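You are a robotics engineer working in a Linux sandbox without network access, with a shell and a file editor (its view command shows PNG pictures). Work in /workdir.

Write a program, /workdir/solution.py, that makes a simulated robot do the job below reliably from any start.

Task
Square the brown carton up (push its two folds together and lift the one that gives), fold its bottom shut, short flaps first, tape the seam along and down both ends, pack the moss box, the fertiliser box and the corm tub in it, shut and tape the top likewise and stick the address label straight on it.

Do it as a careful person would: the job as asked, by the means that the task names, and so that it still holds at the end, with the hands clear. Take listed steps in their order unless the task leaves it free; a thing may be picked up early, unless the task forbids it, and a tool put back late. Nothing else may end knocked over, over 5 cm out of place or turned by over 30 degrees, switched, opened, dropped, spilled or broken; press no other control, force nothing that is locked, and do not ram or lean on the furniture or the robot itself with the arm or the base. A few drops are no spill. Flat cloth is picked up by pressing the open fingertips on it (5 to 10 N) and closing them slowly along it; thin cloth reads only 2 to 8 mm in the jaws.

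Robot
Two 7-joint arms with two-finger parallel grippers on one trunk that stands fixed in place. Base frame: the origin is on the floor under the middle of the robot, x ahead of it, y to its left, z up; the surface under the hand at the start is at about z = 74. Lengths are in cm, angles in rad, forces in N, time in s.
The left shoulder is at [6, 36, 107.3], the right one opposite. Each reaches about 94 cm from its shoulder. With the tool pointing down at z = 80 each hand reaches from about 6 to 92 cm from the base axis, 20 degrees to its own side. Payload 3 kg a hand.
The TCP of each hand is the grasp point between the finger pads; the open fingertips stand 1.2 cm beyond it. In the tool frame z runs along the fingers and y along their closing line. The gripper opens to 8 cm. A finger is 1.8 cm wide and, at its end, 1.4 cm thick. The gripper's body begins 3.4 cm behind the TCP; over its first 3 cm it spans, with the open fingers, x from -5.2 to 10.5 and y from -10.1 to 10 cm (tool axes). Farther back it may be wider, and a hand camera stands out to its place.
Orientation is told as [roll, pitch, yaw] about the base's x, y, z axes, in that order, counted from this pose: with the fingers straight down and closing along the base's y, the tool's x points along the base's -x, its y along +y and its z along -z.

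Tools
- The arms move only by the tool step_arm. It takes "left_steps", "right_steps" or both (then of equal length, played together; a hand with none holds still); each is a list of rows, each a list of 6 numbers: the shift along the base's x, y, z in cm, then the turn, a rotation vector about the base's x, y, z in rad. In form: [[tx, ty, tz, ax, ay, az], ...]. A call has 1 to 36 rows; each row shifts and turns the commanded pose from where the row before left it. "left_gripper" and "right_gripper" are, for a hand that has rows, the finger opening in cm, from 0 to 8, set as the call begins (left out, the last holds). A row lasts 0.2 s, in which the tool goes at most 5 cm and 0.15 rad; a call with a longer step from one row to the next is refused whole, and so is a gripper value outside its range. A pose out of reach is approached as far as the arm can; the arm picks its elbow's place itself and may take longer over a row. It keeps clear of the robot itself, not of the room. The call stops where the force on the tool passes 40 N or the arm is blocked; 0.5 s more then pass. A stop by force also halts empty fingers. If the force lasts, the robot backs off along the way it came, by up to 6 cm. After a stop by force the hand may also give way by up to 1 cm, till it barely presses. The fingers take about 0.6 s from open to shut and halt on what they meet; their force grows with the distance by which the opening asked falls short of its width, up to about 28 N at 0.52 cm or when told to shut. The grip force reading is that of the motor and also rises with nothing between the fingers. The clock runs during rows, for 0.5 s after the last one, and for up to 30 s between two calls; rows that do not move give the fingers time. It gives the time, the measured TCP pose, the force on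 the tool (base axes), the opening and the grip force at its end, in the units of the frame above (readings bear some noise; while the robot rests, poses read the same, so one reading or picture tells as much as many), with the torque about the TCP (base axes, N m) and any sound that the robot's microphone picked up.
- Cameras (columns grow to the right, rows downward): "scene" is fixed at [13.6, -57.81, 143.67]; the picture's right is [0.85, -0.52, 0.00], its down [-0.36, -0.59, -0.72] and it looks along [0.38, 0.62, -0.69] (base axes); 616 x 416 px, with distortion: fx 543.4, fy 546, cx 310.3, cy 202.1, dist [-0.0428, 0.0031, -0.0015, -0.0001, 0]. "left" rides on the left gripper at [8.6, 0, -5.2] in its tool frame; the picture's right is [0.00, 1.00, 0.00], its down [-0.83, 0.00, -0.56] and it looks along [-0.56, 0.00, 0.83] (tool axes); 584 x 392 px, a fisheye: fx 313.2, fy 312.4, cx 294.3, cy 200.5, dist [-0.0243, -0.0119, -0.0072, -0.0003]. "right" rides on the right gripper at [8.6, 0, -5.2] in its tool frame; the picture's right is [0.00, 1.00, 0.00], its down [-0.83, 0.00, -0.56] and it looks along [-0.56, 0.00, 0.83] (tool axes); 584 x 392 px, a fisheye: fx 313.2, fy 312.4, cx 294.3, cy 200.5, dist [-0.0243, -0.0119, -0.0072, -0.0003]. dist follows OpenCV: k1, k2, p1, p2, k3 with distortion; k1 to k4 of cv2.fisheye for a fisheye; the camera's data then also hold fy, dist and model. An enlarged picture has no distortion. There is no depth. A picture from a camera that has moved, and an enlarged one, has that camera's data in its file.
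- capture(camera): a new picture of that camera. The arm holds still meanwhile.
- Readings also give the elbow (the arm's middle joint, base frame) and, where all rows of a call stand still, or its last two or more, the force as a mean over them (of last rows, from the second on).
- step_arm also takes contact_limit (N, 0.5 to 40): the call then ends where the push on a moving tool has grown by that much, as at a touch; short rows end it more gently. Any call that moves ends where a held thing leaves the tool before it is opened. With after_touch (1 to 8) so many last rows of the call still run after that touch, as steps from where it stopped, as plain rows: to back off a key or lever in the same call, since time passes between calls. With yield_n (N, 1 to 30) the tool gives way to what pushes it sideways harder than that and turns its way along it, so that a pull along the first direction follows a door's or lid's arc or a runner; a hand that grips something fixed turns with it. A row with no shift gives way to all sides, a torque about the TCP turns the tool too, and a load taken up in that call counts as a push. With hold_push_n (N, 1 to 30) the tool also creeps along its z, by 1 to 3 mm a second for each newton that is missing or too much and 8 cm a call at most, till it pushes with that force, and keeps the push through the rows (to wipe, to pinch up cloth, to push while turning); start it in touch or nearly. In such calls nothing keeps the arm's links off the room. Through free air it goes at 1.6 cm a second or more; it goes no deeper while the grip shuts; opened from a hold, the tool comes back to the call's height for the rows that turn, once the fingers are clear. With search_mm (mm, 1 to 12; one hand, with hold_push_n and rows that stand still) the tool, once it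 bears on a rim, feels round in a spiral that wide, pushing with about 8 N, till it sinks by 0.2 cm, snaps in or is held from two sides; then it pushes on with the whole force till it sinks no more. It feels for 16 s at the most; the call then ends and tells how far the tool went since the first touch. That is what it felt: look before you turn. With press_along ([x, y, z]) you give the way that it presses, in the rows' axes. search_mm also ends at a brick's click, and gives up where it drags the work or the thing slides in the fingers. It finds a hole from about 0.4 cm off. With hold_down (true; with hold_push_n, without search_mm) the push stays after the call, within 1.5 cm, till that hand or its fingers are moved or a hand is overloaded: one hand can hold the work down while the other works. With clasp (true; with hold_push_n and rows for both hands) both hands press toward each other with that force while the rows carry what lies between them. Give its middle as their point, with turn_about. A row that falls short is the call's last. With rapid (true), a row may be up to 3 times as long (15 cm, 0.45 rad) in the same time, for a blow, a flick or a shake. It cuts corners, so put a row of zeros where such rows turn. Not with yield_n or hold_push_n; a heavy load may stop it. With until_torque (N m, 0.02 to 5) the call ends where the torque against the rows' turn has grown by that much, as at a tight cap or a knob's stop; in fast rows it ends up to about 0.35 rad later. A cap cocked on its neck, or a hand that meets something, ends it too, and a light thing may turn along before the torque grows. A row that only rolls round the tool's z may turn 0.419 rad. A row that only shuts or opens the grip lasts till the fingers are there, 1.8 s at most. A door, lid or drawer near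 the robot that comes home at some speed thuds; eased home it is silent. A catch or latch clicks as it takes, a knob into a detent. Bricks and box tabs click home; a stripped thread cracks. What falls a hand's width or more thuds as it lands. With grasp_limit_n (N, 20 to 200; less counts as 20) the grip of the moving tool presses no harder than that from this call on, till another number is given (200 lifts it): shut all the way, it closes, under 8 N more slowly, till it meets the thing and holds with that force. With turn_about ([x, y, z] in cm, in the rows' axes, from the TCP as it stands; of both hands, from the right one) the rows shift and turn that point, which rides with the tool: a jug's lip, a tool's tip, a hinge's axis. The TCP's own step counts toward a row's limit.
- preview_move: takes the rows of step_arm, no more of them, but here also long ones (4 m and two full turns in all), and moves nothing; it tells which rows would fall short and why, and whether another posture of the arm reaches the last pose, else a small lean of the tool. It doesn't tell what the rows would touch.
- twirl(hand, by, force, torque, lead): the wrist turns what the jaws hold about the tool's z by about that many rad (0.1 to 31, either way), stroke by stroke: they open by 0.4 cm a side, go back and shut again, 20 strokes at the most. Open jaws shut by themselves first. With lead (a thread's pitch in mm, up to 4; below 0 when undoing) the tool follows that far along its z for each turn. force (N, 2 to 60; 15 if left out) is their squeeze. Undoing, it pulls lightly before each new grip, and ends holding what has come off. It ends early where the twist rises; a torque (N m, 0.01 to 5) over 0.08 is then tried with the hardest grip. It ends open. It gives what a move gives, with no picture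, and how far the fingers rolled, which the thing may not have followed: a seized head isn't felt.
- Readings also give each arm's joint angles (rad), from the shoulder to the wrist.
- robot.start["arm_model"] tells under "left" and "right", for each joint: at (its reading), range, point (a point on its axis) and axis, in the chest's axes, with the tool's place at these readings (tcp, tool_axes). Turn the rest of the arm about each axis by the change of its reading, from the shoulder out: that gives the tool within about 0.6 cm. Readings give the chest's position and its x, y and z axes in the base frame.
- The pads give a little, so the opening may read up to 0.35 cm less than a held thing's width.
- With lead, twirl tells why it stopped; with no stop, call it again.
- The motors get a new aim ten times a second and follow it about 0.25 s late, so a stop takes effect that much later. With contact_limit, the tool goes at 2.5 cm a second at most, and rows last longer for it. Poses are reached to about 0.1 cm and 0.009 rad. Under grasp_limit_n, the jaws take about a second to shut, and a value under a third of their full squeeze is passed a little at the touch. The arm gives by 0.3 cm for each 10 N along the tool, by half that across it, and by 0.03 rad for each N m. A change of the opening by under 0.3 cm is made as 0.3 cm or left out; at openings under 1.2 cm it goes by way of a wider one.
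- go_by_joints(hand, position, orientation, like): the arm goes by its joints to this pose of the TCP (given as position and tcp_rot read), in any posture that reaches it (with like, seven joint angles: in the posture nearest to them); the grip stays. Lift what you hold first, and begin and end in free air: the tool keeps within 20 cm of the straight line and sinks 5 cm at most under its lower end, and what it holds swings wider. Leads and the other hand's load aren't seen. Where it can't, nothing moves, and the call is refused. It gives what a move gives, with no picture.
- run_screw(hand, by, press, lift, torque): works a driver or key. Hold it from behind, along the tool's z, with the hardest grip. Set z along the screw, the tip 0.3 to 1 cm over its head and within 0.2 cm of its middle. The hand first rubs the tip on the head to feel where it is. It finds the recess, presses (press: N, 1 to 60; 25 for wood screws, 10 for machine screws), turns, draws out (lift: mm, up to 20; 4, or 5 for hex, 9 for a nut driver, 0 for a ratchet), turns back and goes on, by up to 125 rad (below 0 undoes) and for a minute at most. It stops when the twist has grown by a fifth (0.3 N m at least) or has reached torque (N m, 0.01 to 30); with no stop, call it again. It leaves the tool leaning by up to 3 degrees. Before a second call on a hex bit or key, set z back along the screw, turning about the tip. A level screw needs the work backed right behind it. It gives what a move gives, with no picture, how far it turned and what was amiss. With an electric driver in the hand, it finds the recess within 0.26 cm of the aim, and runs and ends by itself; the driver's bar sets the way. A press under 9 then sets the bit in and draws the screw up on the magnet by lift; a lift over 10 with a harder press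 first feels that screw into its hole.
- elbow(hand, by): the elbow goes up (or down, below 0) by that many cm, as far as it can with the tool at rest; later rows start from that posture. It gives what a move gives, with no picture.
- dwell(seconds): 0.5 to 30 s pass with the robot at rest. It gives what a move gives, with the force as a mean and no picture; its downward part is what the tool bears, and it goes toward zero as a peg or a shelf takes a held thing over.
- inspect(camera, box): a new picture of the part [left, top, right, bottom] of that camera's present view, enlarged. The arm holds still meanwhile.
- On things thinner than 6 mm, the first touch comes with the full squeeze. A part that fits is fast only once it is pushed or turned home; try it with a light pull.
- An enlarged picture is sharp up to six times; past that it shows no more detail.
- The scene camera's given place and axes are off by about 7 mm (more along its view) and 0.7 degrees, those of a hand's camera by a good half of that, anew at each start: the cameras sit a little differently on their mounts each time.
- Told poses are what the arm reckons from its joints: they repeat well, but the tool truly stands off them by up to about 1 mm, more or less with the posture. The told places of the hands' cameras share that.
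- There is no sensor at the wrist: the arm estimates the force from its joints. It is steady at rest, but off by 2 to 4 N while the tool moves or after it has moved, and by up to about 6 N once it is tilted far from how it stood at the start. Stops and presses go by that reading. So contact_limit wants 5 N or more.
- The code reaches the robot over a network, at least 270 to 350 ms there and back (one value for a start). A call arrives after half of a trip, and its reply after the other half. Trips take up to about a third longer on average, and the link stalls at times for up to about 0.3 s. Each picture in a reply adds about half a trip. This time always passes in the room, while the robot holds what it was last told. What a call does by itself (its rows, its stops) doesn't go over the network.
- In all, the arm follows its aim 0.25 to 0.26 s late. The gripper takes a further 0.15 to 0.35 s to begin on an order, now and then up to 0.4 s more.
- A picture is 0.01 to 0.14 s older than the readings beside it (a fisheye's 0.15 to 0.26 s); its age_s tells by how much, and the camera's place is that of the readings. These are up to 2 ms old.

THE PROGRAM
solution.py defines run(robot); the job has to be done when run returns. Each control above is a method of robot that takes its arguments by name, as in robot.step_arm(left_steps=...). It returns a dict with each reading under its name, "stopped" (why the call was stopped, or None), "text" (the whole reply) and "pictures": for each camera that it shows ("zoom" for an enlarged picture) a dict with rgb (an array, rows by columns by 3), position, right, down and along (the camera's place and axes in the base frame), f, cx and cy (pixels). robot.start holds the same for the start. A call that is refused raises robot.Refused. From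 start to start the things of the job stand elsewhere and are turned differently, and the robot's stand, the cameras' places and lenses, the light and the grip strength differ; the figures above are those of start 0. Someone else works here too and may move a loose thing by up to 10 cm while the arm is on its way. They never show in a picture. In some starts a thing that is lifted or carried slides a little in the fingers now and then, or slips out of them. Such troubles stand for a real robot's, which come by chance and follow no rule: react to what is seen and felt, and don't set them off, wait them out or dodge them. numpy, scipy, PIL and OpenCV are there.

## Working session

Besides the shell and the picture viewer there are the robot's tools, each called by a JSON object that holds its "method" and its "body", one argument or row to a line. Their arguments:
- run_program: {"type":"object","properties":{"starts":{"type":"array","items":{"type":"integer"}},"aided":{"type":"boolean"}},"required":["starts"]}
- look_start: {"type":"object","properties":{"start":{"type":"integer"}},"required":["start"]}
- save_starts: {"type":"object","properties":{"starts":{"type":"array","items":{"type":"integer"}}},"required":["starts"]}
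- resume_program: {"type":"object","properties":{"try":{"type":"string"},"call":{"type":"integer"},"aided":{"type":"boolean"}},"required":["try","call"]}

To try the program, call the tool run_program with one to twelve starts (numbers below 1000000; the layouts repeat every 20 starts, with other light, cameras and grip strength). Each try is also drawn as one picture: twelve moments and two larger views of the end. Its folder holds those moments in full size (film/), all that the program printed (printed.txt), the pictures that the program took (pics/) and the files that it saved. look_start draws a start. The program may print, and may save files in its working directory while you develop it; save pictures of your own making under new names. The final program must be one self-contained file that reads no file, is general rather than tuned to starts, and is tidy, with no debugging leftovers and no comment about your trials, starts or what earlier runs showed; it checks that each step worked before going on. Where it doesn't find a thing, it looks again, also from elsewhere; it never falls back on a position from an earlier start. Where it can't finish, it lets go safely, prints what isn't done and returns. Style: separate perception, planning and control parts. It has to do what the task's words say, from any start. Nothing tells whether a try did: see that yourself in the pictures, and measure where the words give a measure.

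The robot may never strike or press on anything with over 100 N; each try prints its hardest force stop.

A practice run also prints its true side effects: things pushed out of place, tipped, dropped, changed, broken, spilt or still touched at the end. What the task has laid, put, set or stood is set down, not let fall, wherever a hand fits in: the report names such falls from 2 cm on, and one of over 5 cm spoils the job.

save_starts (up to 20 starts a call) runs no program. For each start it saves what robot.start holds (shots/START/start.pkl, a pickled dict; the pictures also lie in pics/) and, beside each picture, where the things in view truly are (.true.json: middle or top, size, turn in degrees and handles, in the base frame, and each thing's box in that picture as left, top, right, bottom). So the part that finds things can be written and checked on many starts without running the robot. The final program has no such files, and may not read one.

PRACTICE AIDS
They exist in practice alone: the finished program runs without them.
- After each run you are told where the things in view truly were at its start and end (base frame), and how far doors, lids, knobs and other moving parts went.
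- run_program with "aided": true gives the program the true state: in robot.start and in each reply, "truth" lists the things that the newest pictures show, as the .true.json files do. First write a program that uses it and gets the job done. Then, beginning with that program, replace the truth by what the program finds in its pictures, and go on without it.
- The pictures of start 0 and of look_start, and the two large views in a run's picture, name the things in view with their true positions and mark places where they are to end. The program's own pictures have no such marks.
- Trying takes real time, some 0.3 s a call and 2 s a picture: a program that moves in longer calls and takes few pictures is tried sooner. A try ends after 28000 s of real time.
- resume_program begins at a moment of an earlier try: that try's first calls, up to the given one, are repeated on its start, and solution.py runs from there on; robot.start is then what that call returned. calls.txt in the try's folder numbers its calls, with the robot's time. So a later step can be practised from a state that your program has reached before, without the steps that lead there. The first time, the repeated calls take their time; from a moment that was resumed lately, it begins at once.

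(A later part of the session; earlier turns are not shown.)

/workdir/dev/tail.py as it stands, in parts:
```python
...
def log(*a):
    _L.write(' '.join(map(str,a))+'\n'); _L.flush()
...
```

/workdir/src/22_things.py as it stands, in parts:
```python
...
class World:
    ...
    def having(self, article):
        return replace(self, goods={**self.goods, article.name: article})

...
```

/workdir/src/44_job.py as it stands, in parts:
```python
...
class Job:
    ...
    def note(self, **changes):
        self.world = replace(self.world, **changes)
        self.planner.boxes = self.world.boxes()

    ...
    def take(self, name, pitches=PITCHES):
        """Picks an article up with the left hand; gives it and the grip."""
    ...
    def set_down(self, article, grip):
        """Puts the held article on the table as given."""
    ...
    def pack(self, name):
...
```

```bash
cd /workdir; ./sm 094; grep -E "MOVED|FIT|set_down:.*STOP|fold_short" runs/094*/log.txt | sed 's/STOP.*/STOP/' | cut -c1-130 | head -30; ./build 13 093_start172 10
```

```text
== 094_start173 none:0 
  FIT Article moss (45.5 11.7 13.4) v1 ERR -0.09 -0.10 0.4 | z76.0 tilt0
  MOVED moss box (45.6 11.8 76.0) -> (52.3 -21.6 76.7)
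  FIT Article fert (54.5 5.6 86.2) v1 ERR -0.16 0.09 0.2 | z75.5 tilt0
  MOVED fertiliser box (54.6 5.8 75.5) -> (51.3 -21.1 80.2)
  FIT Article corm (43.0 3.7 0.0) v1 ERR -0.10 -0.21 49.0 | z76.6 tilt0
  MOVED corm tub (43.1 3.9 76.6) -> (53.2 -14.2 77.2)
  #387 step fold_short_flaps:377 L(55.0 -3.7 87.1) F(2 2 1) o4.03 R(49.5 -31.0 87.2) F(-6 0 -0) o4.00
  #388 step fold_short_flaps:378 L(53.8 -10.2 85.4) F(2 3 3) o4.03 R(50.8 -24.4 85.3) F(-4 -1 1) o3.98
  #389 step fold_short_flaps:379 L(53.7 -10.2 83.2) F(2 2 6) o4.03 R(50.9 -24.1 84.0) F(-4 0 4) o4.00
  #390 dwel fold_short_flaps:380 L(53.7 -10.2 83.1) F(1 2 7) o4.03 R(50.9 -24.1 84.0) F(-4 0 4) o4.00
  #391 step fold_short_flaps:381 L(54.5 -6.5 91.0) F(1 1 1) o4.03 R(50.0 -28.1 91.0) F(-5 1 -1) o4.00
  #392 step fold_short_flaps:382 L(55.3 -1.9 102.7) F(1 2 0) o4.03 R(49.1 -32.7 102.8) F(-6 1 -1) o4.00
  FIT Carton  (52.2 -17.5 -103.8 0.0 60.0 60.0 -54.8 -54.4) v4 ERR 0.21 -0.05 0.1 | z78.7 w88 T68,58,-58,-56 B90,90,90,90
smoke ok
call 311
```

```bash
cd /workdir; cat > /tmp/e1.py <<'E'
def exp(job):
    a,g=job.take('moss box',(35,))
    job.set_down(replace(a,x=65.4,y=-9.3,yaw=96),g)
    job.note(goods=job.world.having(replace(a,x=71,y=-4.4,yaw=90)).goods)
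    log('NOW')
    job.pack('moss box')
    a,g=job.take('fertiliser box',(35,))
    job.set_down(replace(a,x=65.4,y=-8.8,yaw=90),g)
    job.note(goods=job.world.having(replace(a,x=71,y=-4.4,yaw=90)).goods)
    log('NOW')
    job.pack('fertiliser box')
    raise _Stop
E
STRICT=1 EXP=/tmp/e1.py ./build 13 093_start173 10
```

```text
smoke ok
call 327
```

{"method": "resume_program", "body": {
  "try": "093_start173",
  "call": 327,
  "aided": true
}}

```text
start 173: the program ran to its end; ended at 991 s after 99 calls; force stops 1, the hardest at 40 N; side effects: none; picture: runs/095_start173/film.png
truly, at the start (base frame, cm): brown carton middle [63.2, -15.1, 74.2], turned -114.0 degrees; moss box middle [45.6, 11.8, 76.0], turned 103.0 degrees; brown carton inside top [59.6, -13.5, 80.8], turned -114.0 degrees; fertiliser box middle [54.6, 5.8, 75.5], turned 86.0 degrees; corm tub middle [46.7, -4.7, 76.6], turned -19.0 degrees; address label middle [67.5, 7.2, 81.5], turned -84.0 degrees; brown carton back wall middle [57.8, -26.9, 75.0], turned to 178.0 degrees (shut 90.0, open 0.0); brown carton back bottom flap middle [50.6, -23.7, 75.0], turned to 0.0 degrees (shut 90.0, open 0.0); brown carton right wall middle [56.3, -30.1, 74.4], turned to 2.0 degrees (shut 90.0, open 0.0); brown carton right bottom flap middle [49.5, -27.0, 74.4], turned to -0.0 degrees (shut 90.0, open 0.0); brown carton back top flap middle [65.0, -30.2, 75.0], turned to 0.0 degrees (shut 90.0, open 0.0); brown carton right top flap middle [63.2, -33.2, 74.4], turned to -0.0 degrees (shut 90.0, open 0.0); label feeder middle [71.5, 7.6, 77.7], turned -84.0 degrees; green tape gun middle [58.1, -51.9, 76.9], turned 14.0 degrees; brown carton front bottom flap middle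 [56.0, -11.8, 74.2], turned to 0.0 degrees (shut 90.0, open 0.0); brown carton left wall middle [64.6, -11.9, 74.8], turned to 2.0 degrees (shut 90.0, open 0.0)
truly, at the end (base frame, cm): brown carton middle [58.1, -20.3, 78.7], turned -105.0 degrees; moss box middle [51.5, -20.9, 76.6], turned 168.0 degrees; brown carton inside top [51.7, -18.5, 74.8], turned -105.0 degrees; fertiliser box middle [49.1, 11.2, 75.5], turned 80.0 degrees; corm tub middle [43.1, 3.9, 76.6], turned -49.0 degrees; address label middle [67.5, 7.2, 81.5], turned -84.0 degrees; square post middle [66.7, -69.5, 83.2], turned -90.0 degrees; green tape gun middle [58.2, -51.9, 76.9], turned 14.0 degrees; square post middle [73.3, -69.5, 83.2], turned -90.0 degrees; seedling pot middle [58.0, -69.5, 78.0], turned -170.0 degrees; seedling pot middle [49.5, -69.5, 78.0], turned 170.0 degrees; brown carton right top flap middle [49.0, -28.6, 86.2], turned to -0.0 degrees (shut 90.0, open 0.0); post holder middle [70.0, -69.5, 75.4], turned -90.0 degrees; brown carton left top flap middle [54.3, -8.9, 86.2], turned to 0.1 degrees (shut 90.0, open 0.0); light module middle [44.6, -75.2, 74.9], turned 90.0 degrees; brown carton right wall middle [49.0, -28.6, 78.7], turned to 87.7 degrees (shut 90.0, open 0.0)
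truly, parts that move: brown carton back wall turns from 90 (shut) to 0 (open) degrees: 178 at the start, 92.3 to 178 on the way, 92.3 at the end; brown carton back bottom flap turns from 90 (shut) to 0 (open) degrees: 0 at the start, 0 to 90 on the way, 90 at the end; brown carton right wall turns from 90 (shut) to 0 (open) degrees: 2 at the start, 2 to 87.7 on the way, 87.7 at the end; brown carton right bottom flap turns from 90 (shut) to 0 (open) degrees: -0 at the start, -0 to 89.9 on the way, 89.8 at the end; brown carton back top flap turns from 90 (shut) to 0 (open) degrees: 0 at the start, -78.8 to 0 on the way, -56.5 at the end; brown carton right top flap turns from 90 (shut) to 0 (open) degrees: -0 at the start, -0 to -0 on the way, -0 at the end; brown carton front bottom flap turns from 90 (shut) to 0 (open) degrees: 0 at the start, 0 to 90.2 on the way, 90.2 at the end; brown carton left wall turns from 90 (shut) to 0 (open) degrees: 2 at the start, 2 to 87.7 on the way, 87.7 at the end
```

```bash
cd /workdir; grep -E "MOVED|FIT|STOP|NOW|PRINT|SHARE|CRASH" runs/095*/log.txt | sed 's/STOP.*/STOP/' | cut -c1-110 | head -50
```

```text
  FIT Article moss (45.6 11.7 13.4) v1 ERR -0.03 -0.06 0.4 | z76.0 tilt0
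  #339 step set_down:158 L(65.6 -8.5 78.1) F(1 1 2) o4.37 STOP
NOW
  MOVED moss box (45.6 11.8 76.0) -> (65.2 -9.1 76.0)
  FIT Article moss None v1 ERR 4.70 -5.80 -6.0 | z76.0 tilt0
  FIT Article moss (65.1 -9.6 95.0) v1 ERR -0.46 0.14 -1.0 | z76.0 tilt0
  FIT Article moss (65.0 -9.4 95.6) v3 ERR -0.24 0.21 -0.4 | z76.0 tilt0
  FIT Article moss (65.1 -9.1 95.6) v1 ERR -0.00 0.15 -0.4 | z76.0 tilt0
  #363 step set_down:158 L(59.9 -0.3 78.1) F(0 3 2) o4.37 STOP
  MOVED moss box (65.2 -9.1 76.0) -> (60.2 -1.0 76.0)
  FIT Article moss (60.1 -1.3 90.0) v1 ERR -0.31 0.11 0.0 | z76.0 tilt0
  MOVED moss box (60.2 -1.0 76.0) -> (51.5 -20.9 76.6)
  SHARE green 0.13
  FIT Article fert (54.5 5.9 86.2) v1 ERR 0.05 0.07 0.2 | z75.5 tilt0
  #388 step close_in:125 L(54.0 8.4 79.4) F(0 2 3) o6.35 STOP
  MOVED fertiliser box (54.6 5.8 75.5) -> (49.2 11.2 75.5)
  FIT Article fert None v1 ERR -4.99 -5.68 5.2 | z75.5 tilt0
  FIT Article fert (49.1 11.1 81.2) v1 ERR -0.12 0.07 0.2 | z75.5 tilt0
  FIT Article fert (49.1 11.1 80.6) v3 ERR -0.16 0.06 -0.4 | z75.5 tilt0
  FIT Article fert (49.1 11.2 80.6) v1 ERR -0.01 0.09 -0.4 | z75.5 tilt0
  #408 step set_down:157 L(66.6 -4.9 81.1) F(-0 -0 3) o3.91 STOP
PRINT Trouble while trying to exp: a move was stopped: stopped in row 4 (left hand): the force on the tool pas
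  #414 step set_down:158 L(49.2 11.9 76.8) F(0 2 2) o3.91 STOP
  FIT Carton  (51.5 -18.8 -104.8 0.0 0.8 -1.5 -55.1 -54.8) v4 ERR 0.08 -0.10 0.3 | z78.7 w88 T0,0,-58,-56 B90,
CRASH 6, in run
```

```bash
cd /workdir; tail -n 15 runs/095*/log.txt | cut -c1-220; wc -l src/*; ls bak | tail -5; cat build
```

```text
    ~~~~^^
  File "solution.py", line 2727, in <lambda>
    return [('exp',lambda:exp(job))] if 'exp' in globals() else out
                          ~~~^^^^^
  File "solution.py", line 2740, in exp
    a,g=job.take('moss box',(35,))
        ~~~~~~~~^^^^^^^^^^^^^^^^^^
  File "solution.py", line 1992, in take
    article, grip = self.close_in(name, pitches)
                    ~~~~~~~~~~~~~^^^^^^^^^^^^^^^
  File "solution.py", line 1969, in close_in
    article = self.world.goods[name]
              ~~~~~~~~~~~~~~~~^^^^^^
KeyError: 'moss box'

   149 src/10_geometry.py
   182 src/20_cameras.py
   477 src/22_things.py
   249 src/30_arms.py
   265 src/32_strokes.py
   357 src/34_layout.py
   172 src/40_hands.py
   732 src/44_job.py
  2583 total
src_0314
src_080
src_085
src_091
#!/usr/bin/env python3
"""./build final | ./build [last step] [run dir, step to resume from]"""
import glob,sys,base64,pickle,os
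s='\n\n'.join(open(f).read().strip()+'\n' for f in sorted(glob.glob('/workdir/src/*.py')))
a=sys.argv[1:]
if a[:1]!=['final']:
    res=None
    if len(a)>1:
        raw=open('/workdir/runs/%s/state%s.pkl'%(a[1],a[2]),'rb').read(); res=base64.b64encode(raw).decode(); print('call',pickle.loads(raw)['n'])
    s+='\nPEEK=%r\nPEEK_THINGS=%r\nJOB_LINE=%d'%(os.environ.get('PEEK','').split(),[x for x in os.environ.get('THINGS','').split(',') if x],s[:s.index('# Control: the job')].count('\n')-1)
    s+='\nSTRICT=%r'%bool(os.environ.get('STRICT'))
    s+='\nLAST=%s\nRESUME=%r\n'%(a[0] if a else 99,res)+open('/workdir/dev/tail.py').read()
if os.environ.get('EXP'): s+='\n'+open(os.environ['EXP']).read()
open('/workdir/solution.py','w').write(s)
compile(s,'solution.py','exec')
import subprocess
os.makedirs('/tmp/smoke',exist_ok=True)
subprocess.run(['python3','-c',"""
import runpy,pickle
class Done(BaseException): pass
class R:
    class Refused(Exception): pass
    start=pickle.load(open('/workdir/shots/0/start.pkl','rb'))
    def __getattr__(s,n):
        def f(**k): raise Done
        return f
try: runpy.run_path('/workdir/solution.py')['run'](R()); print('SMOKE: no call', open('log.txt').read()[-600:])
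except Done: print('smoke ok')
"""],cwd='/tmp/smoke')
```

```bash
cd /workdir; cp -r src bak/src_095; ./build final; cat src/10_geometry.py src/20_cameras.py
```

```text
smoke ok
"""Make up a carton, pack it, tape it shut and label it with a two-armed robot.

The file has four parts: geometry, perception, planning and control.
Lengths are in cm and angles in degrees unless a name says otherwise.
A pose is a pair (position, rotation matrix) in the base frame.
"""
import math
from contextlib import suppress
from dataclasses import dataclass, field, replace
from functools import partial
from itertools import permutations, product

import cv2
import numpy as np
from scipy.optimize import least_squares
from scipy.spatial.transform import Rotation

# ======================================================================================
# Geometry
# ======================================================================================

X, Y, Z = np.eye(3)
TABLE = 74.0
HANDS = ("left", "right")
TOOL_DOWN = np.diag([-1.0, 1.0, -1.0])
LENS = np.array([8.6, 0.0, -5.2])
LENS_AXES = np.array([[0.0, -0.8272, -0.562], [1.0, 0.0, 0.0], [0.0, -0.562, 0.8272]])


class Trouble(Exception):
    """A step could not be done as planned."""


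class NoWay(Trouble):
    """No safe way to a pose was found; nothing has moved."""


def vec(*values):
    return np.array(values, float)


def unit(v):
    return np.asarray(v, float) / np.linalg.norm(v)


def sin(degrees):
    return math.sin(math.radians(degrees))


def cos(degrees):
    return math.cos(math.radians(degrees))


def wrap(degrees, period=360.0):
    return (degrees + period / 2) % period - period / 2


def heading(degrees):
    return vec(cos(degrees), sin(degrees), 0.0)


def across(direction):
    """The level direction a quarter turn to the left of the given one."""
    return vec(-direction[1], direction[0], 0.0)


def rotation(axis, degrees):
    return Rotation.from_rotvec(unit(axis) * math.radians(degrees)).as_matrix()


def yawed(degrees):
    c, s = cos(degrees), sin(degrees)
    return np.array([[c, -s, 0.0], [s, c, 0.0], [0.0, 0.0, 1.0]])


def turn_between(first, second):
    """Rotation vector (rad) that takes the first orientation to the second."""
    return Rotation.from_matrix(second @ first.T).as_rotvec()


def squared_up(matrix):
    u, _, vt = np.linalg.svd(matrix)
    return u @ vt


def axes_zx(z, x):
    z = unit(z)
    x = unit(x - z * (z @ x))
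    return np.column_stack([x, np.cross(z, x), z])


def axes_zy(z, y):
    z = unit(z)
    y = unit(y - z * (z @ y))
    return np.column_stack([np.cross(y, z), y, z])


def shifted(pose, by):
    return pose[0] + by, pose[1]


def backed(pose, distance):
    """The pose drawn back along its fingers."""
    return pose[0] - distance * pose[1][:, 2], pose[1]


def other(hand):
    return "right" if hand == "left" else "left"


CORNERS = np.array([[i, j, k] for i in (-1, 1) for j in (-1, 1) for k in (-1, 1)], float)


@dataclass
class Box:
    centre: np.ndarray
    axes: np.ndarray
    half: np.ndarray

    def corners(self):
        return self.centre + (CORNERS * self.half) @ self.axes.T

    def widened(self, by=0.7):
        return Box(self.centre, self.axes, self.half + [by, by, 0])


def upright_box(x, y, yaw, length, width, height, floor=TABLE):
    return Box(vec(x, y, floor + height / 2), yawed(yaw), vec(length, width, height) / 2)


def gap_to_boxes(balls, boxes):
    """Least distance from balls (..., n, 4) to any of the boxes, for each set of n balls."""
    least = np.full(balls.shape[:-2], 99.0)
    for box in boxes:
        over = np.abs((balls[..., :3] - box.centre) @ box.axes) - box.half
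        distance = np.linalg.norm(np.maximum(over, 0), axis=-1) + np.minimum(over.max(axis=-1), 0)
        least = np.minimum(least, (distance - balls[..., 3]).min(axis=-1))
    return least


def gap_between(first, second):
    distance = np.linalg.norm(first[:, None, :3] - second[None, :, :3], axis=2)
    return float((distance - first[:, None, 3] - second[None, :, 3]).min())


def row_of_balls(start, end, radius, count):
    return [np.r_[p, radius] for p in np.linspace(np.asarray(start, float), np.asarray(end, float), count)]


# ======================================================================================
# Perception: cameras and colours
# ======================================================================================

@dataclass
class Shot:
    """A picture from a hand's fisheye, the tool's pose and opening, and the outline of the other arm."""
    hand: str
    picture: dict
    tool: tuple
    opening: float
    partner: np.ndarray

    def camera(self, mount):
        """Place and axes of the lens; mount is its error (shift, rotation vector) in the tool's axes."""
        told = squared_up(np.column_stack([self.picture[key] for key in ("right", "down", "along")]))
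        turn = Rotation.from_rotvec(self.tool[1] @ mount[3:]).as_matrix()
        return self.picture["position"] + self.tool[1] @ mount[:3], turn @ told

    def _bend(self, angle):
        k, square = self.picture["dist"], angle * angle
        return 1 + square * (k[0] + square * (k[1] + square * (k[2] + square * k[3])))

    def pixels(self, rays):
        """Pixels of directions given in the camera's axes."""
        radius = np.hypot(rays[..., 0], rays[..., 1]) + 1e-9
        angle = np.minimum(np.arctan2(radius, rays[..., 2]), 1.25)
        scale, picture = angle * self._bend(angle) / radius, self.picture
        return np.stack([picture["f"] * rays[..., 0] * scale + picture["cx"],
                         picture["fy"] * rays[..., 1] * scale + picture["cy"]], -1)

    def rays(self, pixels):
        picture = self.picture
        a, b = (pixels[..., 0] - picture["cx"]) / picture["f"], (pixels[..., 1] - picture["cy"]) / picture["fy"]
        angle = radius = np.hypot(a, b) + 1e-9
        for _ in range(10):
            angle = radius / self._bend(np.minimum(angle, 1.25))
        return np.stack([a / radius * np.sin(angle), b / radius * np.sin(angle), np.cos(angle)], -1)

    def unhidden(self):
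        """Mask of the pixels that show neither the robot nor the dark rim of the lens."""
        rows, columns = self.picture["rgb"].shape[:2]
        rays = self.rays(np.stack(np.meshgrid(np.arange(columns), np.arange(rows)), -1).astype(float))
        place, axes = self.camera(np.zeros(6))
        along_tool = rays @ axes.T @ self.tool[1]
        free = (rays[..., 2] > 0.58) & (along_tool[..., 2] > -0.21 * along_tool[..., 0])
        own = placed(finger_balls(self.opening) + [0, 0, 0, 0.7], self.tool)
        for ball in np.vstack([own, self.partner + [0, 0, 0, 0.8]]):
            towards = (ball[:3] - place) @ axes
            distance = np.linalg.norm(towards)
            if distance > ball[3]:
                free &= rays @ towards < math.sqrt(distance ** 2 - ball[3] ** 2)
        return free


def matched_rays(shots):
    """(first shot, second shot, rays in the first, rays in the second) for the features they share."""
    finder, matcher = cv2.SIFT_create(contrastThreshold=0.015), cv2.BFMatcher()
    features = []
    for shot in shots:
        grey = cv2.cvtColor(shot.picture["rgb"], cv2.COLOR_RGB2GRAY)
        grey = cv2.normalize(grey, None, 0, 255, cv2.NORM_MINMAX)
        points, words = finder.detectAndCompute(grey, shot.unhidden().astype(np.uint8))
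        features.append((shot.rays(np.array([p.pt for p in points]).reshape(-1, 2) - 0.25), words))
    pairs = []
    for i, (rays_i, words_i) in enumerate(features):
        for j, (rays_j, words_j) in enumerate(features[:i]):
            if min(len(rays_i), len(rays_j)) > 10:
                good = [a for a, b in matcher.knnMatch(words_i, words_j, k=2) if a.distance < 0.75 * b.distance]
                pairs.append((i, j, rays_i[[m.queryIdx for m in good]], rays_j[[m.trainIdx for m in good]]))
    return pairs


def find_mounts(shots):
    """How each hand's camera truly sits, from the demand that matched rays meet."""
    def misses(mounts, pairs):
        cameras = [shot.camera(mounts.reshape(2, 6)[HANDS.index(shot.hand)]) for shot in shots]
        result = []
        for i, j, rays_i, rays_j in pairs:
            base = unit(cameras[j][0] - cameras[i][0])
            a, b = rays_i @ cameras[i][1].T, rays_j @ cameras[j][1].T
            normal_a, normal_b = np.cross(base, a), np.cross(base, b)
            spread = np.sqrt((normal_a ** 2).sum(1) + (normal_b ** 2).sum(1))
            result.append(313 * (normal_a * b).sum(1) / spread)
        return result

    usual = np.tile([0.3, 0.3, 0.3, 0.007, 0.007, 0.007], 2)
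    mounts, pairs = np.zeros(12), matched_rays(shots)
    for gate in (12.0, 2.5):
        pairs = [(i, j, a[np.abs(miss) < gate], b[np.abs(miss) < gate])
                 for (i, j, a, b), miss in zip(pairs, misses(mounts, pairs))]
        weights = [min(1.0, math.sqrt(6 / max(len(a), 1))) for _, _, a, _ in pairs]

        def residuals(guess):
            softened = [w * miss / (1 + miss ** 2) ** 0.3 for w, miss in zip(weights, misses(guess, pairs))]
            return np.concatenate(softened + [guess / usual])

        mounts = least_squares(residuals, mounts, x_scale=usual).x
    return dict(zip(HANDS, mounts.reshape(2, 6)))


def tints(rgb):
    """Warmth (grey to orange), redness (green to pink) and log brightness of each pixel."""
    r, g, b = np.moveaxis(np.log(cv2.GaussianBlur(rgb.astype(np.float32), (0, 0), 0.7) + 6), -1, 0)
    return np.dstack([0.55 * (r - g) - 0.835 * (b - g), 0.835 * (r - g) + 0.55 * (b - g), (r + g + b) / 3])


def between(value, low, high, soft):
    return np.minimum(value - low, high - value) / soft


# How surely a pixel shows each material (1 yes, -1 no), from its tints relative to the table's.
COLOURS = {
    "table": lambda w, r, light: [between(w, -0.075, 0.125, 0.03), between(r, -0.07, 0.06, 0.03), (light + 1) / 0.1],
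    "card": lambda w, r, light: [(w - 0.095) / 0.045, between(r, -0.22, 0.1, 0.05)],
    "paper": lambda w, r, light: [(-0.075 - w) / 0.03, between(r, -0.12, 0.12, 0.03), (light + 0.4) / 0.1],
    "bright": lambda w, r, light: [(0.1 - w) / 0.05, between(r, -0.12, 0.12, 0.03), (light + 0.25) / 0.3],
    "dark": lambda w, r, light: [(-0.1 - w) / 0.06, between(r, -0.2, 0.12, 0.05), (-0.45 - light) / 0.2],
    "green": lambda w, r, light: [(-0.17 - r) / 0.15, (w + 0.45) / 0.1, (-0.9 * r - 0.05 - w) / 0.1],
    "yellow": lambda w, r, light: [(w - 0.2) / 0.15, (-0.28 * w - 0.02 - r) / 0.06, (w + 0.8 * r - 0.03) / 0.08],
    "purple": lambda w, r, light: [(-0.25 - w) / 0.2, (r - 0.3) / 0.25],
}


def table_tints(shots):
    """The commonest tint in the middle of the bench, as this camera shows it."""
    samples = []
    for shot in shots:
        place, axes = shot.camera(np.zeros(6))
        bench = np.stack(np.meshgrid(np.arange(35.0, 75), np.arange(-60.0, 25), TABLE), -1).reshape(-1, 3)
        u, v = shot.pixels((bench - place) @ axes).round().astype(int).T
        free = shot.unhidden()
        inside = (u >= 0) & (u < free.shape[1]) & (v >= 0) & (v < free.shape[0])
        u, v = u[inside], v[inside]
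        samples.append(tints(shot.picture["rgb"])[v, u][free[v, u]])
    samples = np.vstack(samples)
    counts, edges = np.histogram(samples[:, 0], bins=150, range=(-0.5, 1.0))
    peak = edges[np.convolve(counts, np.ones(17), "same").argmax()]
    return np.median(samples[np.abs(samples[:, 0] - peak) < 0.09], axis=0)


class View:
    """A shot with its camera truly placed and its colours taken relative to the table."""

    def __init__(self, shot, mount, table):
        self.shot = shot
        self.place, self.axes = shot.camera(mount)
        self.tints = tints(shot.picture["rgb"]) - table.astype(np.float32)
        self.free = shot.unhidden().astype(np.float32)
        plain = (np.abs(self.tints[..., :2] - [0.02, 0]) < [0.08, 0.05]).all(axis=2) & (self.free > 0)
        if plain.mean() > 0.03:
            self.tints[..., 2] -= np.median(self.tints[..., 2][plain])

    def sample(self, image, points):
        """The image's values where a grid of points appears; 0 outside the picture."""
        pixels = self.shot.pixels((points - self.place) @ self.axes).astype(np.float32)
        return cv2.remap(image, pixels[..., 0], pixels[..., 1], cv2.INTER_LINEAR)

    def evidence(self, colour):
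        tests = COLOURS[colour](*np.moveaxis(self.tints, -1, 0))
        return np.clip(np.minimum.reduce(tests), -1, 1).astype(np.float32) * self.free

    def hide(self, solids):
        """Leaves out the pixels in which these solids, each given by its corners, are seen."""
        for corners in solids:
            points = np.vstack([corners + part * (corner - corners) for corner in corners for part in (0, 0.25, 0.5)])
            rays = (points - self.place) @ self.axes
            rays = rays[rays[:, 2] > 0.2 * np.linalg.norm(rays, axis=1)]
            if len(rays) > 2:
                cv2.fillConvexPoly(self.free, cv2.convexHull(self.shot.pixels(rays).astype(np.int32)), 0)


def colour_map(views, colour, points):
    """Mean evidence for a colour at a grid of points, over the views that show them."""
    total = sum(view.sample(view.evidence(colour), points) for view in views)
    return total / (sum(view.sample(view.free, points) for view in views) + 0.2)


def level_grid(xs, ys, z):
    return np.stack(np.broadcast_arrays(xs[:, None], ys[None, :], z), -1)
```

```bash
cd /workdir; cat src/22_things.py
```

```text
# ======================================================================================
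# Perception: the things
# ======================================================================================

class Window:
    """An undistorted close-up of one view round a point, in which outlines are tried against a colour."""

    def __init__(self, view, colour, centre, reach, cell):
        self.place, self.cell = view.place, cell
        self.axes = axes_zy(centre - view.place, view.axes[:, 1])
        self.focal = np.linalg.norm(centre - view.place) / cell
        self.half = int(reach / cell)
        offsets = np.arange(-self.half, self.half + 1) / self.focal
        points = self.place + level_grid(offsets, offsets, 1.0).transpose(1, 0, 2) @ self.axes.T
        self.evidence = view.sample(view.evidence(colour), points)
        self.free = view.sample(view.free, points)

    def draw(self, solids):
        mask = np.zeros(self.evidence.shape, np.uint8)
        for corners in solids:
            rays = (corners - self.place) @ self.axes
            pixels = rays[:, :2] / np.maximum(rays[:, 2:], 1.0) * self.focal + self.half
            cv2.fillConvexPoly(mask, cv2.convexHull((pixels * 16).astype(np.int32)), 1, shift=4)
        return mask

    def score(self, solids):
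        mask = self.draw(solids)
        return cv2.mean(self.evidence, mask)[0] * cv2.countNonZero(mask) * self.cell ** 2

    def tally(self, solids):
        """Seen and rightly coloured area inside the outline, and the same for a band round it."""
        mask = self.draw(solids)
        band = cv2.dilate(mask, np.ones((3, 3), np.uint8), iterations=int(1.0 / self.cell)) > mask
        return vec(*[(layer * region).sum() for region in (mask, band) for layer in (self.free, self.evidence > 0)],
                   mask.sum())


def climb(score, start, steps, rounds):
    """Pattern search for the highest score; the steps are halved so many times."""
    def explore(point, value, size):
        for change in np.diag(size)[size > 0]:
            for trial in (point + change, point - change):
                result = score(trial)
                if result > value:
                    point, value = trial, result
                    break
        return point, value

    best, top = np.array(start, float), score(np.array(start, float))
    for size in [np.array(steps, float) / 2 ** k for k in range(rounds)]:
        point, value = explore(best, top, size)
        while value > top + 1e-3:
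            best, top, leap = point, value, 2 * point - best
            point, value = explore(leap, score(leap), size)
            if value <= top + 1e-3:
                point, value = explore(best, top, size)
    return best, top


def fit_outline(views, colour, guesses, reach, cover=0.7, whole=0.4):
    """The thing, adjusted from the best guess so that its outline matches the colour; None if none does."""
    def windows(things, cells):
        centres = np.array([np.vstack(thing.solids()).mean(axis=0) for thing in things])
        spread = np.linalg.norm(centres - centres.mean(axis=0), axis=1).max()
        return [Window(view, colour, centres.mean(axis=0), reach + spread, reach / cells) for view in views]

    def refine(guess, start, frames, scale, rounds):
        def score(values):
            solids = guess.moved(values).solids()
            return sum(frame.score(solids) for frame in frames) - guess.oddness(values)
        return (*climb(score, start, scale * guess.steps(), rounds), guess)

    if not views:
        return None
    frames = windows(guesses, 70)
    values, _, guess = max([refine(guess, guess.values(), frames, 1.0, 3) for guess in guesses], key=lambda result: result[1])
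    frames = windows([guess.moved(values)], 220)
    thing = guess.moved(refine(guess, values, frames, 0.5, 5)[0])
    seen, right, band, spilt, area = sum(frame.tally(thing.solids()) for frame in frames)
    matches = seen > whole * area and right > cover * seen and spilt < 0.3 * band
    return thing if matches and thing.near(guess, reach, 360) else None


def colour_spots(views, colour, z, size, near=None, within=40.0, count=2, bench=None):
    """Middles (x, y) of the strongest patches of a colour at that height; with a bench, only those over it."""
    near = vec(55.0, -10.0) if near is None else near[:2]
    offsets = np.arange(-within - size, within + size, 0.5)
    xs, ys = near[0] + offsets, near[1] + offsets
    grid = level_grid(xs, ys, z)
    strength = cv2.GaussianBlur(colour_map(views, colour, grid), (0, 0), size / 1.5)
    if bench:
        strength[bench.inside(grid) < 0.5] = -9
    strength[np.maximum.outer(np.abs(offsets), np.abs(offsets)) > within] = -9
    spots = []
    for _ in range(count):
        i, j = np.unravel_index(strength.argmax(), strength.shape)
        if strength[i, j] > -0.5:
            spots.append((xs[i], ys[j]))
        strength[np.hypot.outer(xs - xs[i], ys - ys[j]) < 1.5 * size] = -9
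    return spots


def disc(centre, radius, axes=np.eye(3)):
    angles = np.arange(24) * math.pi / 12
    return centre + radius * np.c_[np.cos(angles), np.sin(angles)] @ axes[:, :2].T


@dataclass
class Thing:
    """Something that rests on the table at (x, y) with its first axis heading along yaw."""
    x: float
    y: float
    yaw: float

    @property
    def along(self):
        return heading(self.yaw)

    @property
    def side(self):
        return heading(self.yaw + 90)

    def at(self, along, side, z):
        return vec(self.x, self.y, z) + along * self.along + side * self.side

    def values(self):
        return vec(self.x, self.y, self.yaw)

    def steps(self):
        return vec(1.0, 1.0, 6.0)

    def moved(self, values):
        return replace(self, x=values[0], y=values[1], yaw=values[2])

    def oddness(self, values):
        """How much a fit to these values is marked down, in square cm of outline."""
        return 0.0

    def near(self, thing, distance, angle):
        return math.hypot(self.x - thing.x, self.y - thing.y) < distance and abs(wrap(self.yaw - thing.yaw)) < angle

    def solids(self):
        """Convex sets of points whose outline has the thing's colour."""
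        return [box.corners() for box in self.boxes()]

    def boxes(self):
        raise NotImplementedError


class FlatCarton(Thing):
    """The collapsed carton; its first axis runs from the left fold to the right one."""
    LENGTH, WIDTH = 33.2, 22.1

    def boxes(self):
        return [upright_box(self.x, self.y, self.yaw, self.LENGTH, self.WIDTH, 0.9)]


OPEN, SPREAD, CREASED, SHUT = (0, 0, 0, 0), (0, 0, -57, -57), (90, 90, 48, 48), (90, 90, 90, 90)


@dataclass
class Carton(Thing):
    """The opened carton, its first axis along the long walls.

    It lies on a long wall, stands on its flaps or stands on its shut end. For each end (the upper
    or near one first) it has the angles of the left, right, near and far flap: 0 is open, 90 shut.
    """
    stance: str = "lying"
    flaps: tuple = (OPEN, OPEN)
    skew: float = 0.0
    LONG, SHORT, HIGH, FLAP = 10.35, 6.85, 4.55, 6.5
    MIDDLE = {"lying": 80.85, "on flaps": 85.1, "upright": 78.7}

    @property
    def middle(self):
        return self.at(0, 0, self.MIDDLE[self.stance])

    def with_flaps(self, *angles):
        """The same with the first end's flaps at these angles."""
        return replace(self, flaps=(angles, self.flaps[1]))

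    def values(self):
        return vec(self.x, self.y, self.yaw, self.skew, *self.flaps[0])

    def steps(self):
        return vec(1.0, 1.0, 5.0, 4.0 * (self.stance != "upright"), *[12.0 * (a < 85) for a in self.flaps[0]])

    def moved(self, values):
        return replace(super().moved(values), skew=values[3]).with_flaps(*values[4:])

    def oddness(self, values):
        return 0.015 * float(((values[4:] - self.flaps[0]) ** 2).sum())

    def _panels(self):
        """The body's corners, then each open flap's, as (along, across, towards the first end)."""
        panels = [CORNERS * [self.LONG, self.SHORT, self.HIGH]]
        for end, angles in zip((1, -1), self.flaps):
            for (axis, sign), angle in zip(((0, -1), (0, 1), (1, -1), (1, 1)), angles):
                if angle < 85:
                    out, width = (self.LONG, self.SHORT - 0.5) if axis == 0 else (self.SHORT, self.LONG - 0.3)
                    hinge = self.HIGH - 0.35 * (axis == 0)
                    panel = np.array([[sign * (out - r * sin(angle)), w, end * (hinge + r * cos(angle))]
                                      for r in (0, self.FLAP) for w in (-width, width)])
                    panels.append(panel[:, [axis, 1 - axis, 2]])
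        return panels

    def solids(self):
        second, third = (Z, -self.side) if self.stance == "lying" else (self.side, Z)
        axes = np.array([self.along, cos(self.skew) * second + sin(self.skew) * self.along, third])
        return [self.middle + panel @ axes for panel in self._panels()]

    def boxes(self):
        frame, boxes = yawed(self.yaw), []
        for corners in self.solids():
            local = corners @ frame
            low, high = local.min(axis=0), local.max(axis=0)
            boxes.append(Box(frame @ (low + high) / 2, frame, (high - low) / 2))
        return boxes


class Gun(Thing):
    """The tape gun lying on its side, its first axis from the handle to the nose."""
    HUB = (3.72, 0.92)

    def solids(self):
        handle = upright_box(*self.at(-8.7, -1.72, 0)[:2], self.yaw, 12.4, 2.1, 2.9, floor=75.45)
        return [handle.corners(), disc(self.at(*self.HUB, 79.4), 3.65)]

    def boxes(self):
        parts = [(-8.7, -1.7, 12.8, 2.2, 4.5), (*self.HUB, 10.8, 4.6, 5.6), (*self.HUB, 4.6, 10.8, 5.6),
                 (*self.HUB, 8.4, 8.4, 5.8), (11.5, -4.0, 8.2, 4.4, 5.5)]
        return [upright_box(*self.at(u, v, 0)[:2], self.yaw, *size) for u, v, *size in parts]


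class Feeder(Thing):
    """The label feeder, its first axis from the peel bar to the back."""

    def solids(self):
        return [self.boxes()[0].corners()]

    def boxes(self):
        label = self.label()
        return [upright_box(self.x, self.y, self.yaw, 11.8, 12.0, 7.5),
                upright_box(label.x, label.y, self.yaw, Label.LENGTH, Label.WIDTH, 7.5)]

    def label(self):
        """Where it offers its label."""
        return Label(*self.at(-3.95, 0, 0)[:2], self.yaw)


@dataclass
class Label(Thing):
    """The flat label, its first axis along its length."""
    z: float = 81.5
    LENGTH, WIDTH = 8.6, 5.6

    def boxes(self):
        return [upright_box(self.x, self.y, self.yaw, self.LENGTH, self.WIDTH, 0.0, floor=self.z)]


@dataclass
class Article(Thing):
    """One of the goods; size is its length, width and height as it rests."""
    name: str = ""
    size: tuple = ()

    @property
    def top(self):
        return TABLE + self.size[2]

    @property
    def round(self):
        return self.name == "corm tub" and self.size[2] > self.size[0]

    def steps(self):
        return vec(0.6, 0.6, 0.0 if self.round else 10.0)

    def boxes(self):
        return [upright_box(self.x, self.y, self.yaw, *self.size)]

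    def solids(self):
        if self.name != "corm tub":
            return super().solids()
        if self.round:
            return [np.vstack([disc(self.at(0, 0, self.top - d), 2.55) for d in (0, 1.1)])]
        axes = np.column_stack([self.side, Z])
        return [np.vstack([disc(self.at(2.6 - d, 0, TABLE + 2.55), 2.55, axes) for d in (0, 1.1)])]


# Colour and the ways of resting (the usual one first) of the goods, in the order of packing.
GOODS = {
    "moss box": ("green", [(9.5, 4.5, 4.0), (9.5, 4.0, 4.5), (4.5, 4.0, 9.5)]),
    "fertiliser box": ("yellow", [(7.0, 4.0, 3.0), (7.0, 3.0, 4.0), (4.0, 3.0, 7.0)]),
    "corm tub": ("purple", [(5.1, 5.1, 5.15), (5.15, 5.1, 5.1)]),
}
PRINTED = 0.5  # the least share of a printed thing's outline that shows its colour


def best_views(views, point, count=3):
    """The views that show the point most centrally and from nearest by."""
    def badness(view):
        ray = (point - view.place) @ view.axes
        around = point + 4 * level_grid(vec(-1, 0, 1), vec(-1, 0, 1), 0.0)
        return np.linalg.norm(ray) ** 2 / max(ray[2], 1.0) + 60 * (1 - view.sample(view.free, around).mean())
    return sorted(views, key=badness)[:count]


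def find_thing(views, colour, z, size, guesses_at, reach, cover=0.7, **where):
    """Tries the guesses at each patch of the colour in turn."""
    for x, y in colour_spots(views, colour, z, size, **where):
        found = fit_outline(best_views(views, vec(x, y, z)), colour, guesses_at(x, y), reach, cover)
        if found:
            return found
    return None


def find_flat_carton(views):
    flat = find_thing(views, "card", TABLE + 0.7, 16, lambda x, y: [
        FlatCarton(x, y, yaw) for yaw in range(-150, 0, 45)], 28, within=25.0)
    return flat and replace(flat, yaw=wrap(flat.yaw + 80, 180) - 80)


def find_gun(views, near=None):
    """The roll with its green hub marks the gun; the handle then gives its heading."""
    where = dict(near=vec(58, -45), within=25.0) if near is None else dict(near=near.at(*Gun.HUB, 0), within=16.0)
    for x, y in colour_spots(views, "green", 79.4, 6, count=4, **where):
        if colour_map(views, "card", disc(vec(x, y, 79.2), 4.7)[None]).mean() > -0.2:
            guesses = [Gun(*Gun(x, y, yaw).at(*-vec(*Gun.HUB), 0)[:2], yaw) for yaw in range(-180, 180, 15)]
            found = fit_outline(best_views(views, vec(x - 5, y, 78)), "green", guesses, 20)
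            if found:
                return replace(found, yaw=wrap(found.yaw))
    return None


def find_feeder(views):
    feeder = find_thing(views, "dark", TABLE + 5, 10, lambda x, y: [Feeder(x, y, yaw) for yaw in (-15, 15)], 14,
                        PRINTED, near=vec(65, 12), within=20.0, count=3)
    return feeder and replace(feeder, yaw=wrap(feeder.yaw, 90))


def find_article(views, name, any_way=False, **where):
    colour, sizes = GOODS[name]

    def guesses(x, y):
        ways = [Article(x, y, 0.0, name, size) for size in (sizes if any_way else sizes[:1])]
        return [replace(way, yaw=yaw) for way in ways
                for yaw in ([0] if way.round else range(0, 360 if name == "corm tub" else 180, 45))]
    return find_thing(views, colour, TABLE + sizes[0][2] - 0.7, 4, guesses, 9, PRINTED, count=4, **where)


def find_carton(views, guesses):
    """The carton in one of the guessed states, where it is guessed or else at a patch of card nearby."""
    found = fit_outline(views, "card", guesses, 27)
    for x, y in [] if found or not views else colour_spots(views, "card", TABLE + 6, 12, guesses[0].values(), 16.0, 1):
        found = fit_outline(views, "card", [replace(guess, x=x, y=y, yaw=guess.yaw + turn)
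                                            for guess in guesses for turn in (-25, 0, 25)], 27)
    return found


def find_label(views, guess):
    return fit_outline(views, "bright", [guess], 8, PRINTED)


def coloured_share(views, colour, points):
    """The share of a grid of points at which the views show the colour."""
    return float((colour_map(views, colour, points) > 0).mean())


def patch(centre, first, second):
    """A grid of points that reaches from the centre by the two vectors, either way."""
    steps = np.linspace(-1, 1, 21)
    return centre + steps[:, None, None] * first + steps[None, :, None] * second


def warmth(view, points, normal):
    """The median warmth of a patch of a face; nan if the view does not show it."""
    seen = view.sample(view.free, points) > 0.9
    if unit(view.place - points[0, 0]) @ normal < 0.15 or seen.mean() < 0.5:
        return np.nan
    return np.median(view.sample(view.tints, points)[..., 0][seen])


def untaped_parts(carton, views):
    """Where the shut upper end lacks its tape, which is more orange than the card beside it unless it glares."""
    top, width = carton.middle + 4.8 * Z, 0.8 * carton.side
    spots = [("the seam", top + along * carton.along, carton.along, Z) for along in (-8, -4, 0, 4, 8)]
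    spots += [("the %s end" % hand, top - Carton.LONG * inward - 2.5 * Z, 0.4 * Z, -inward)
              for hand, inward in zip(HANDS, inwards(carton))]
    bare = set()
    for name, centre, length, normal in spots:
        tape, card = [vec(*[warmth(view, patch(centre + side * carton.side, length, width), normal) for view in views])
                      for side in (0, 4.8)]
        if (tape < card + 0.08).any() and not (tape > card + 0.08).any():
            bare.add(name)
    return sorted(bare)


@dataclass
class Bench:
    """The table's outline and what stands round the work place."""
    outline: np.ndarray
    surroundings: list

    def inside(self, points):
        """How far points (..., 2 or 3) lie within the table's edge."""
        edges = np.roll(self.outline, -1, axis=0) - self.outline
        inward = np.c_[-edges[:, 1], edges[:, 0]] / np.linalg.norm(edges, axis=1)[:, None]
        return (points[..., :2] @ inward.T - (self.outline * inward).sum(axis=1)).min(axis=-1)


def find_bench(views, gun, feeder):
    """Maps the bare table, the foot of the leaflet behind the work place and the things right of the gun."""
    xs, ys = np.arange(15.0, 100, 0.5), np.arange(-85.0, 50, 0.5)
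    grid = level_grid(xs, ys, TABLE)
    votes = sum((view.sample(view.evidence("table"), grid) > 0).astype(int) for view in views)
    bare = (votes >= 2) | (colour_map(views, "table", grid) > -0.2) & (votes > 0)
    bare = cv2.morphologyEx(bare.astype(np.uint8), cv2.MORPH_OPEN, np.ones((5, 5), np.uint8))
    _, labels, stats, _ = cv2.connectedComponentsWithStats(bare)
    large = np.flatnonzero(stats[1:, cv2.CC_STAT_AREA] > 0.05 * stats[1:, cv2.CC_STAT_AREA].max()) + 1
    outline = cv2.convexHull(grid[np.isin(labels, large)][:, :2].astype(np.float32))[:, 0].astype(float)

    paper = cv2.blur(colour_map(views, "paper", grid), (3, 3)) > 0
    paper[xs < gun.x + 8] = False
    columns = np.flatnonzero((ys > gun.y + 15) & (ys < feeder.y - 12) & paper.any(axis=0))
    if len(columns) < 20:
        return None
    foot_x, foot_y = xs[paper[:, columns].argmax(axis=0)] - 0.5, ys[columns]
    foot = max((Thing(x, foot_y.mean(), yaw) for yaw in np.arange(-20.0, 21) for x in np.unique(foot_x)),
               key=lambda line: (np.abs((np.c_[foot_x - line.x, foot_y - line.y] @ line.along[:2])) < 0.7).sum())
    lean = yawed(foot.yaw) @ rotation(Y, 36)
    leaflet = Box(foot.at(0, 0, TABLE) + lean @ vec(15, 0, 16.5), lean, vec(15, 90, 16.5))

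    gun_side = min(box.corners()[:, 1].min() for box in gun.boxes())
    strip = (np.abs(grid[..., 0] - gun.x + 6) < 12) & (grid[..., 1] < min(gun_side - 1, gun.y - 11))
    taken = np.sort(grid[strip & (votes == 0) & (Bench(outline, []).inside(grid) > 2)][:, 1])
    edge = max(taken[-10] if len(taken) > 10 else -99, gun.y - 15)
    return Bench(outline, [leaflet, upright_box(gun.x, edge - 30, 0, 120, 60, 19)])


@dataclass
class World:
    """What is known to be on the bench; what is held or packed is left out."""
    bench: Bench
    gun: Gun
    feeder: Feeder
    carton: Thing
    goods: dict

    def fixed_boxes(self):
        return self.bench.surroundings + self.feeder.boxes()

    def boxes(self):
        things = [self.gun, self.carton, *self.goods.values()]
        return self.fixed_boxes() + [box for thing in things if thing for box in thing.boxes()]

    def screens(self, height):
        """The parts of the carton and the feeder that may hide, from above, what is no higher than this."""
        solids = self.carton.solids() + [box.corners() for box in self.feeder.boxes()]
        return [np.maximum(corners, (-np.inf, -np.inf, height)) for corners in solids if corners[:, 2].max() > height]

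    def having(self, article):
        return replace(self, goods={**self.goods, article.name: article})

    def lacking(self, article):
        return replace(self, goods={name: other for name, other in self.goods.items() if name != article.name})


def find_world(views):
    """Everything that the job needs."""
    gun, feeder = find_gun(views), find_feeder(views)
    bench = gun and feeder and find_bench(views, gun, feeder)
    goods = {name: find_article(views, name, near=vec(45, 10), within=25.0, bench=bench) for name in GOODS}
    found = {"tape gun": gun, "label feeder": feeder, "bench": bench, "carton": find_flat_carton(views), **goods}
    for name, thing in found.items():
        if thing is None:
            raise Trouble("the %s was not found" % name)
    return World(bench, gun, feeder, found["carton"], goods)
```

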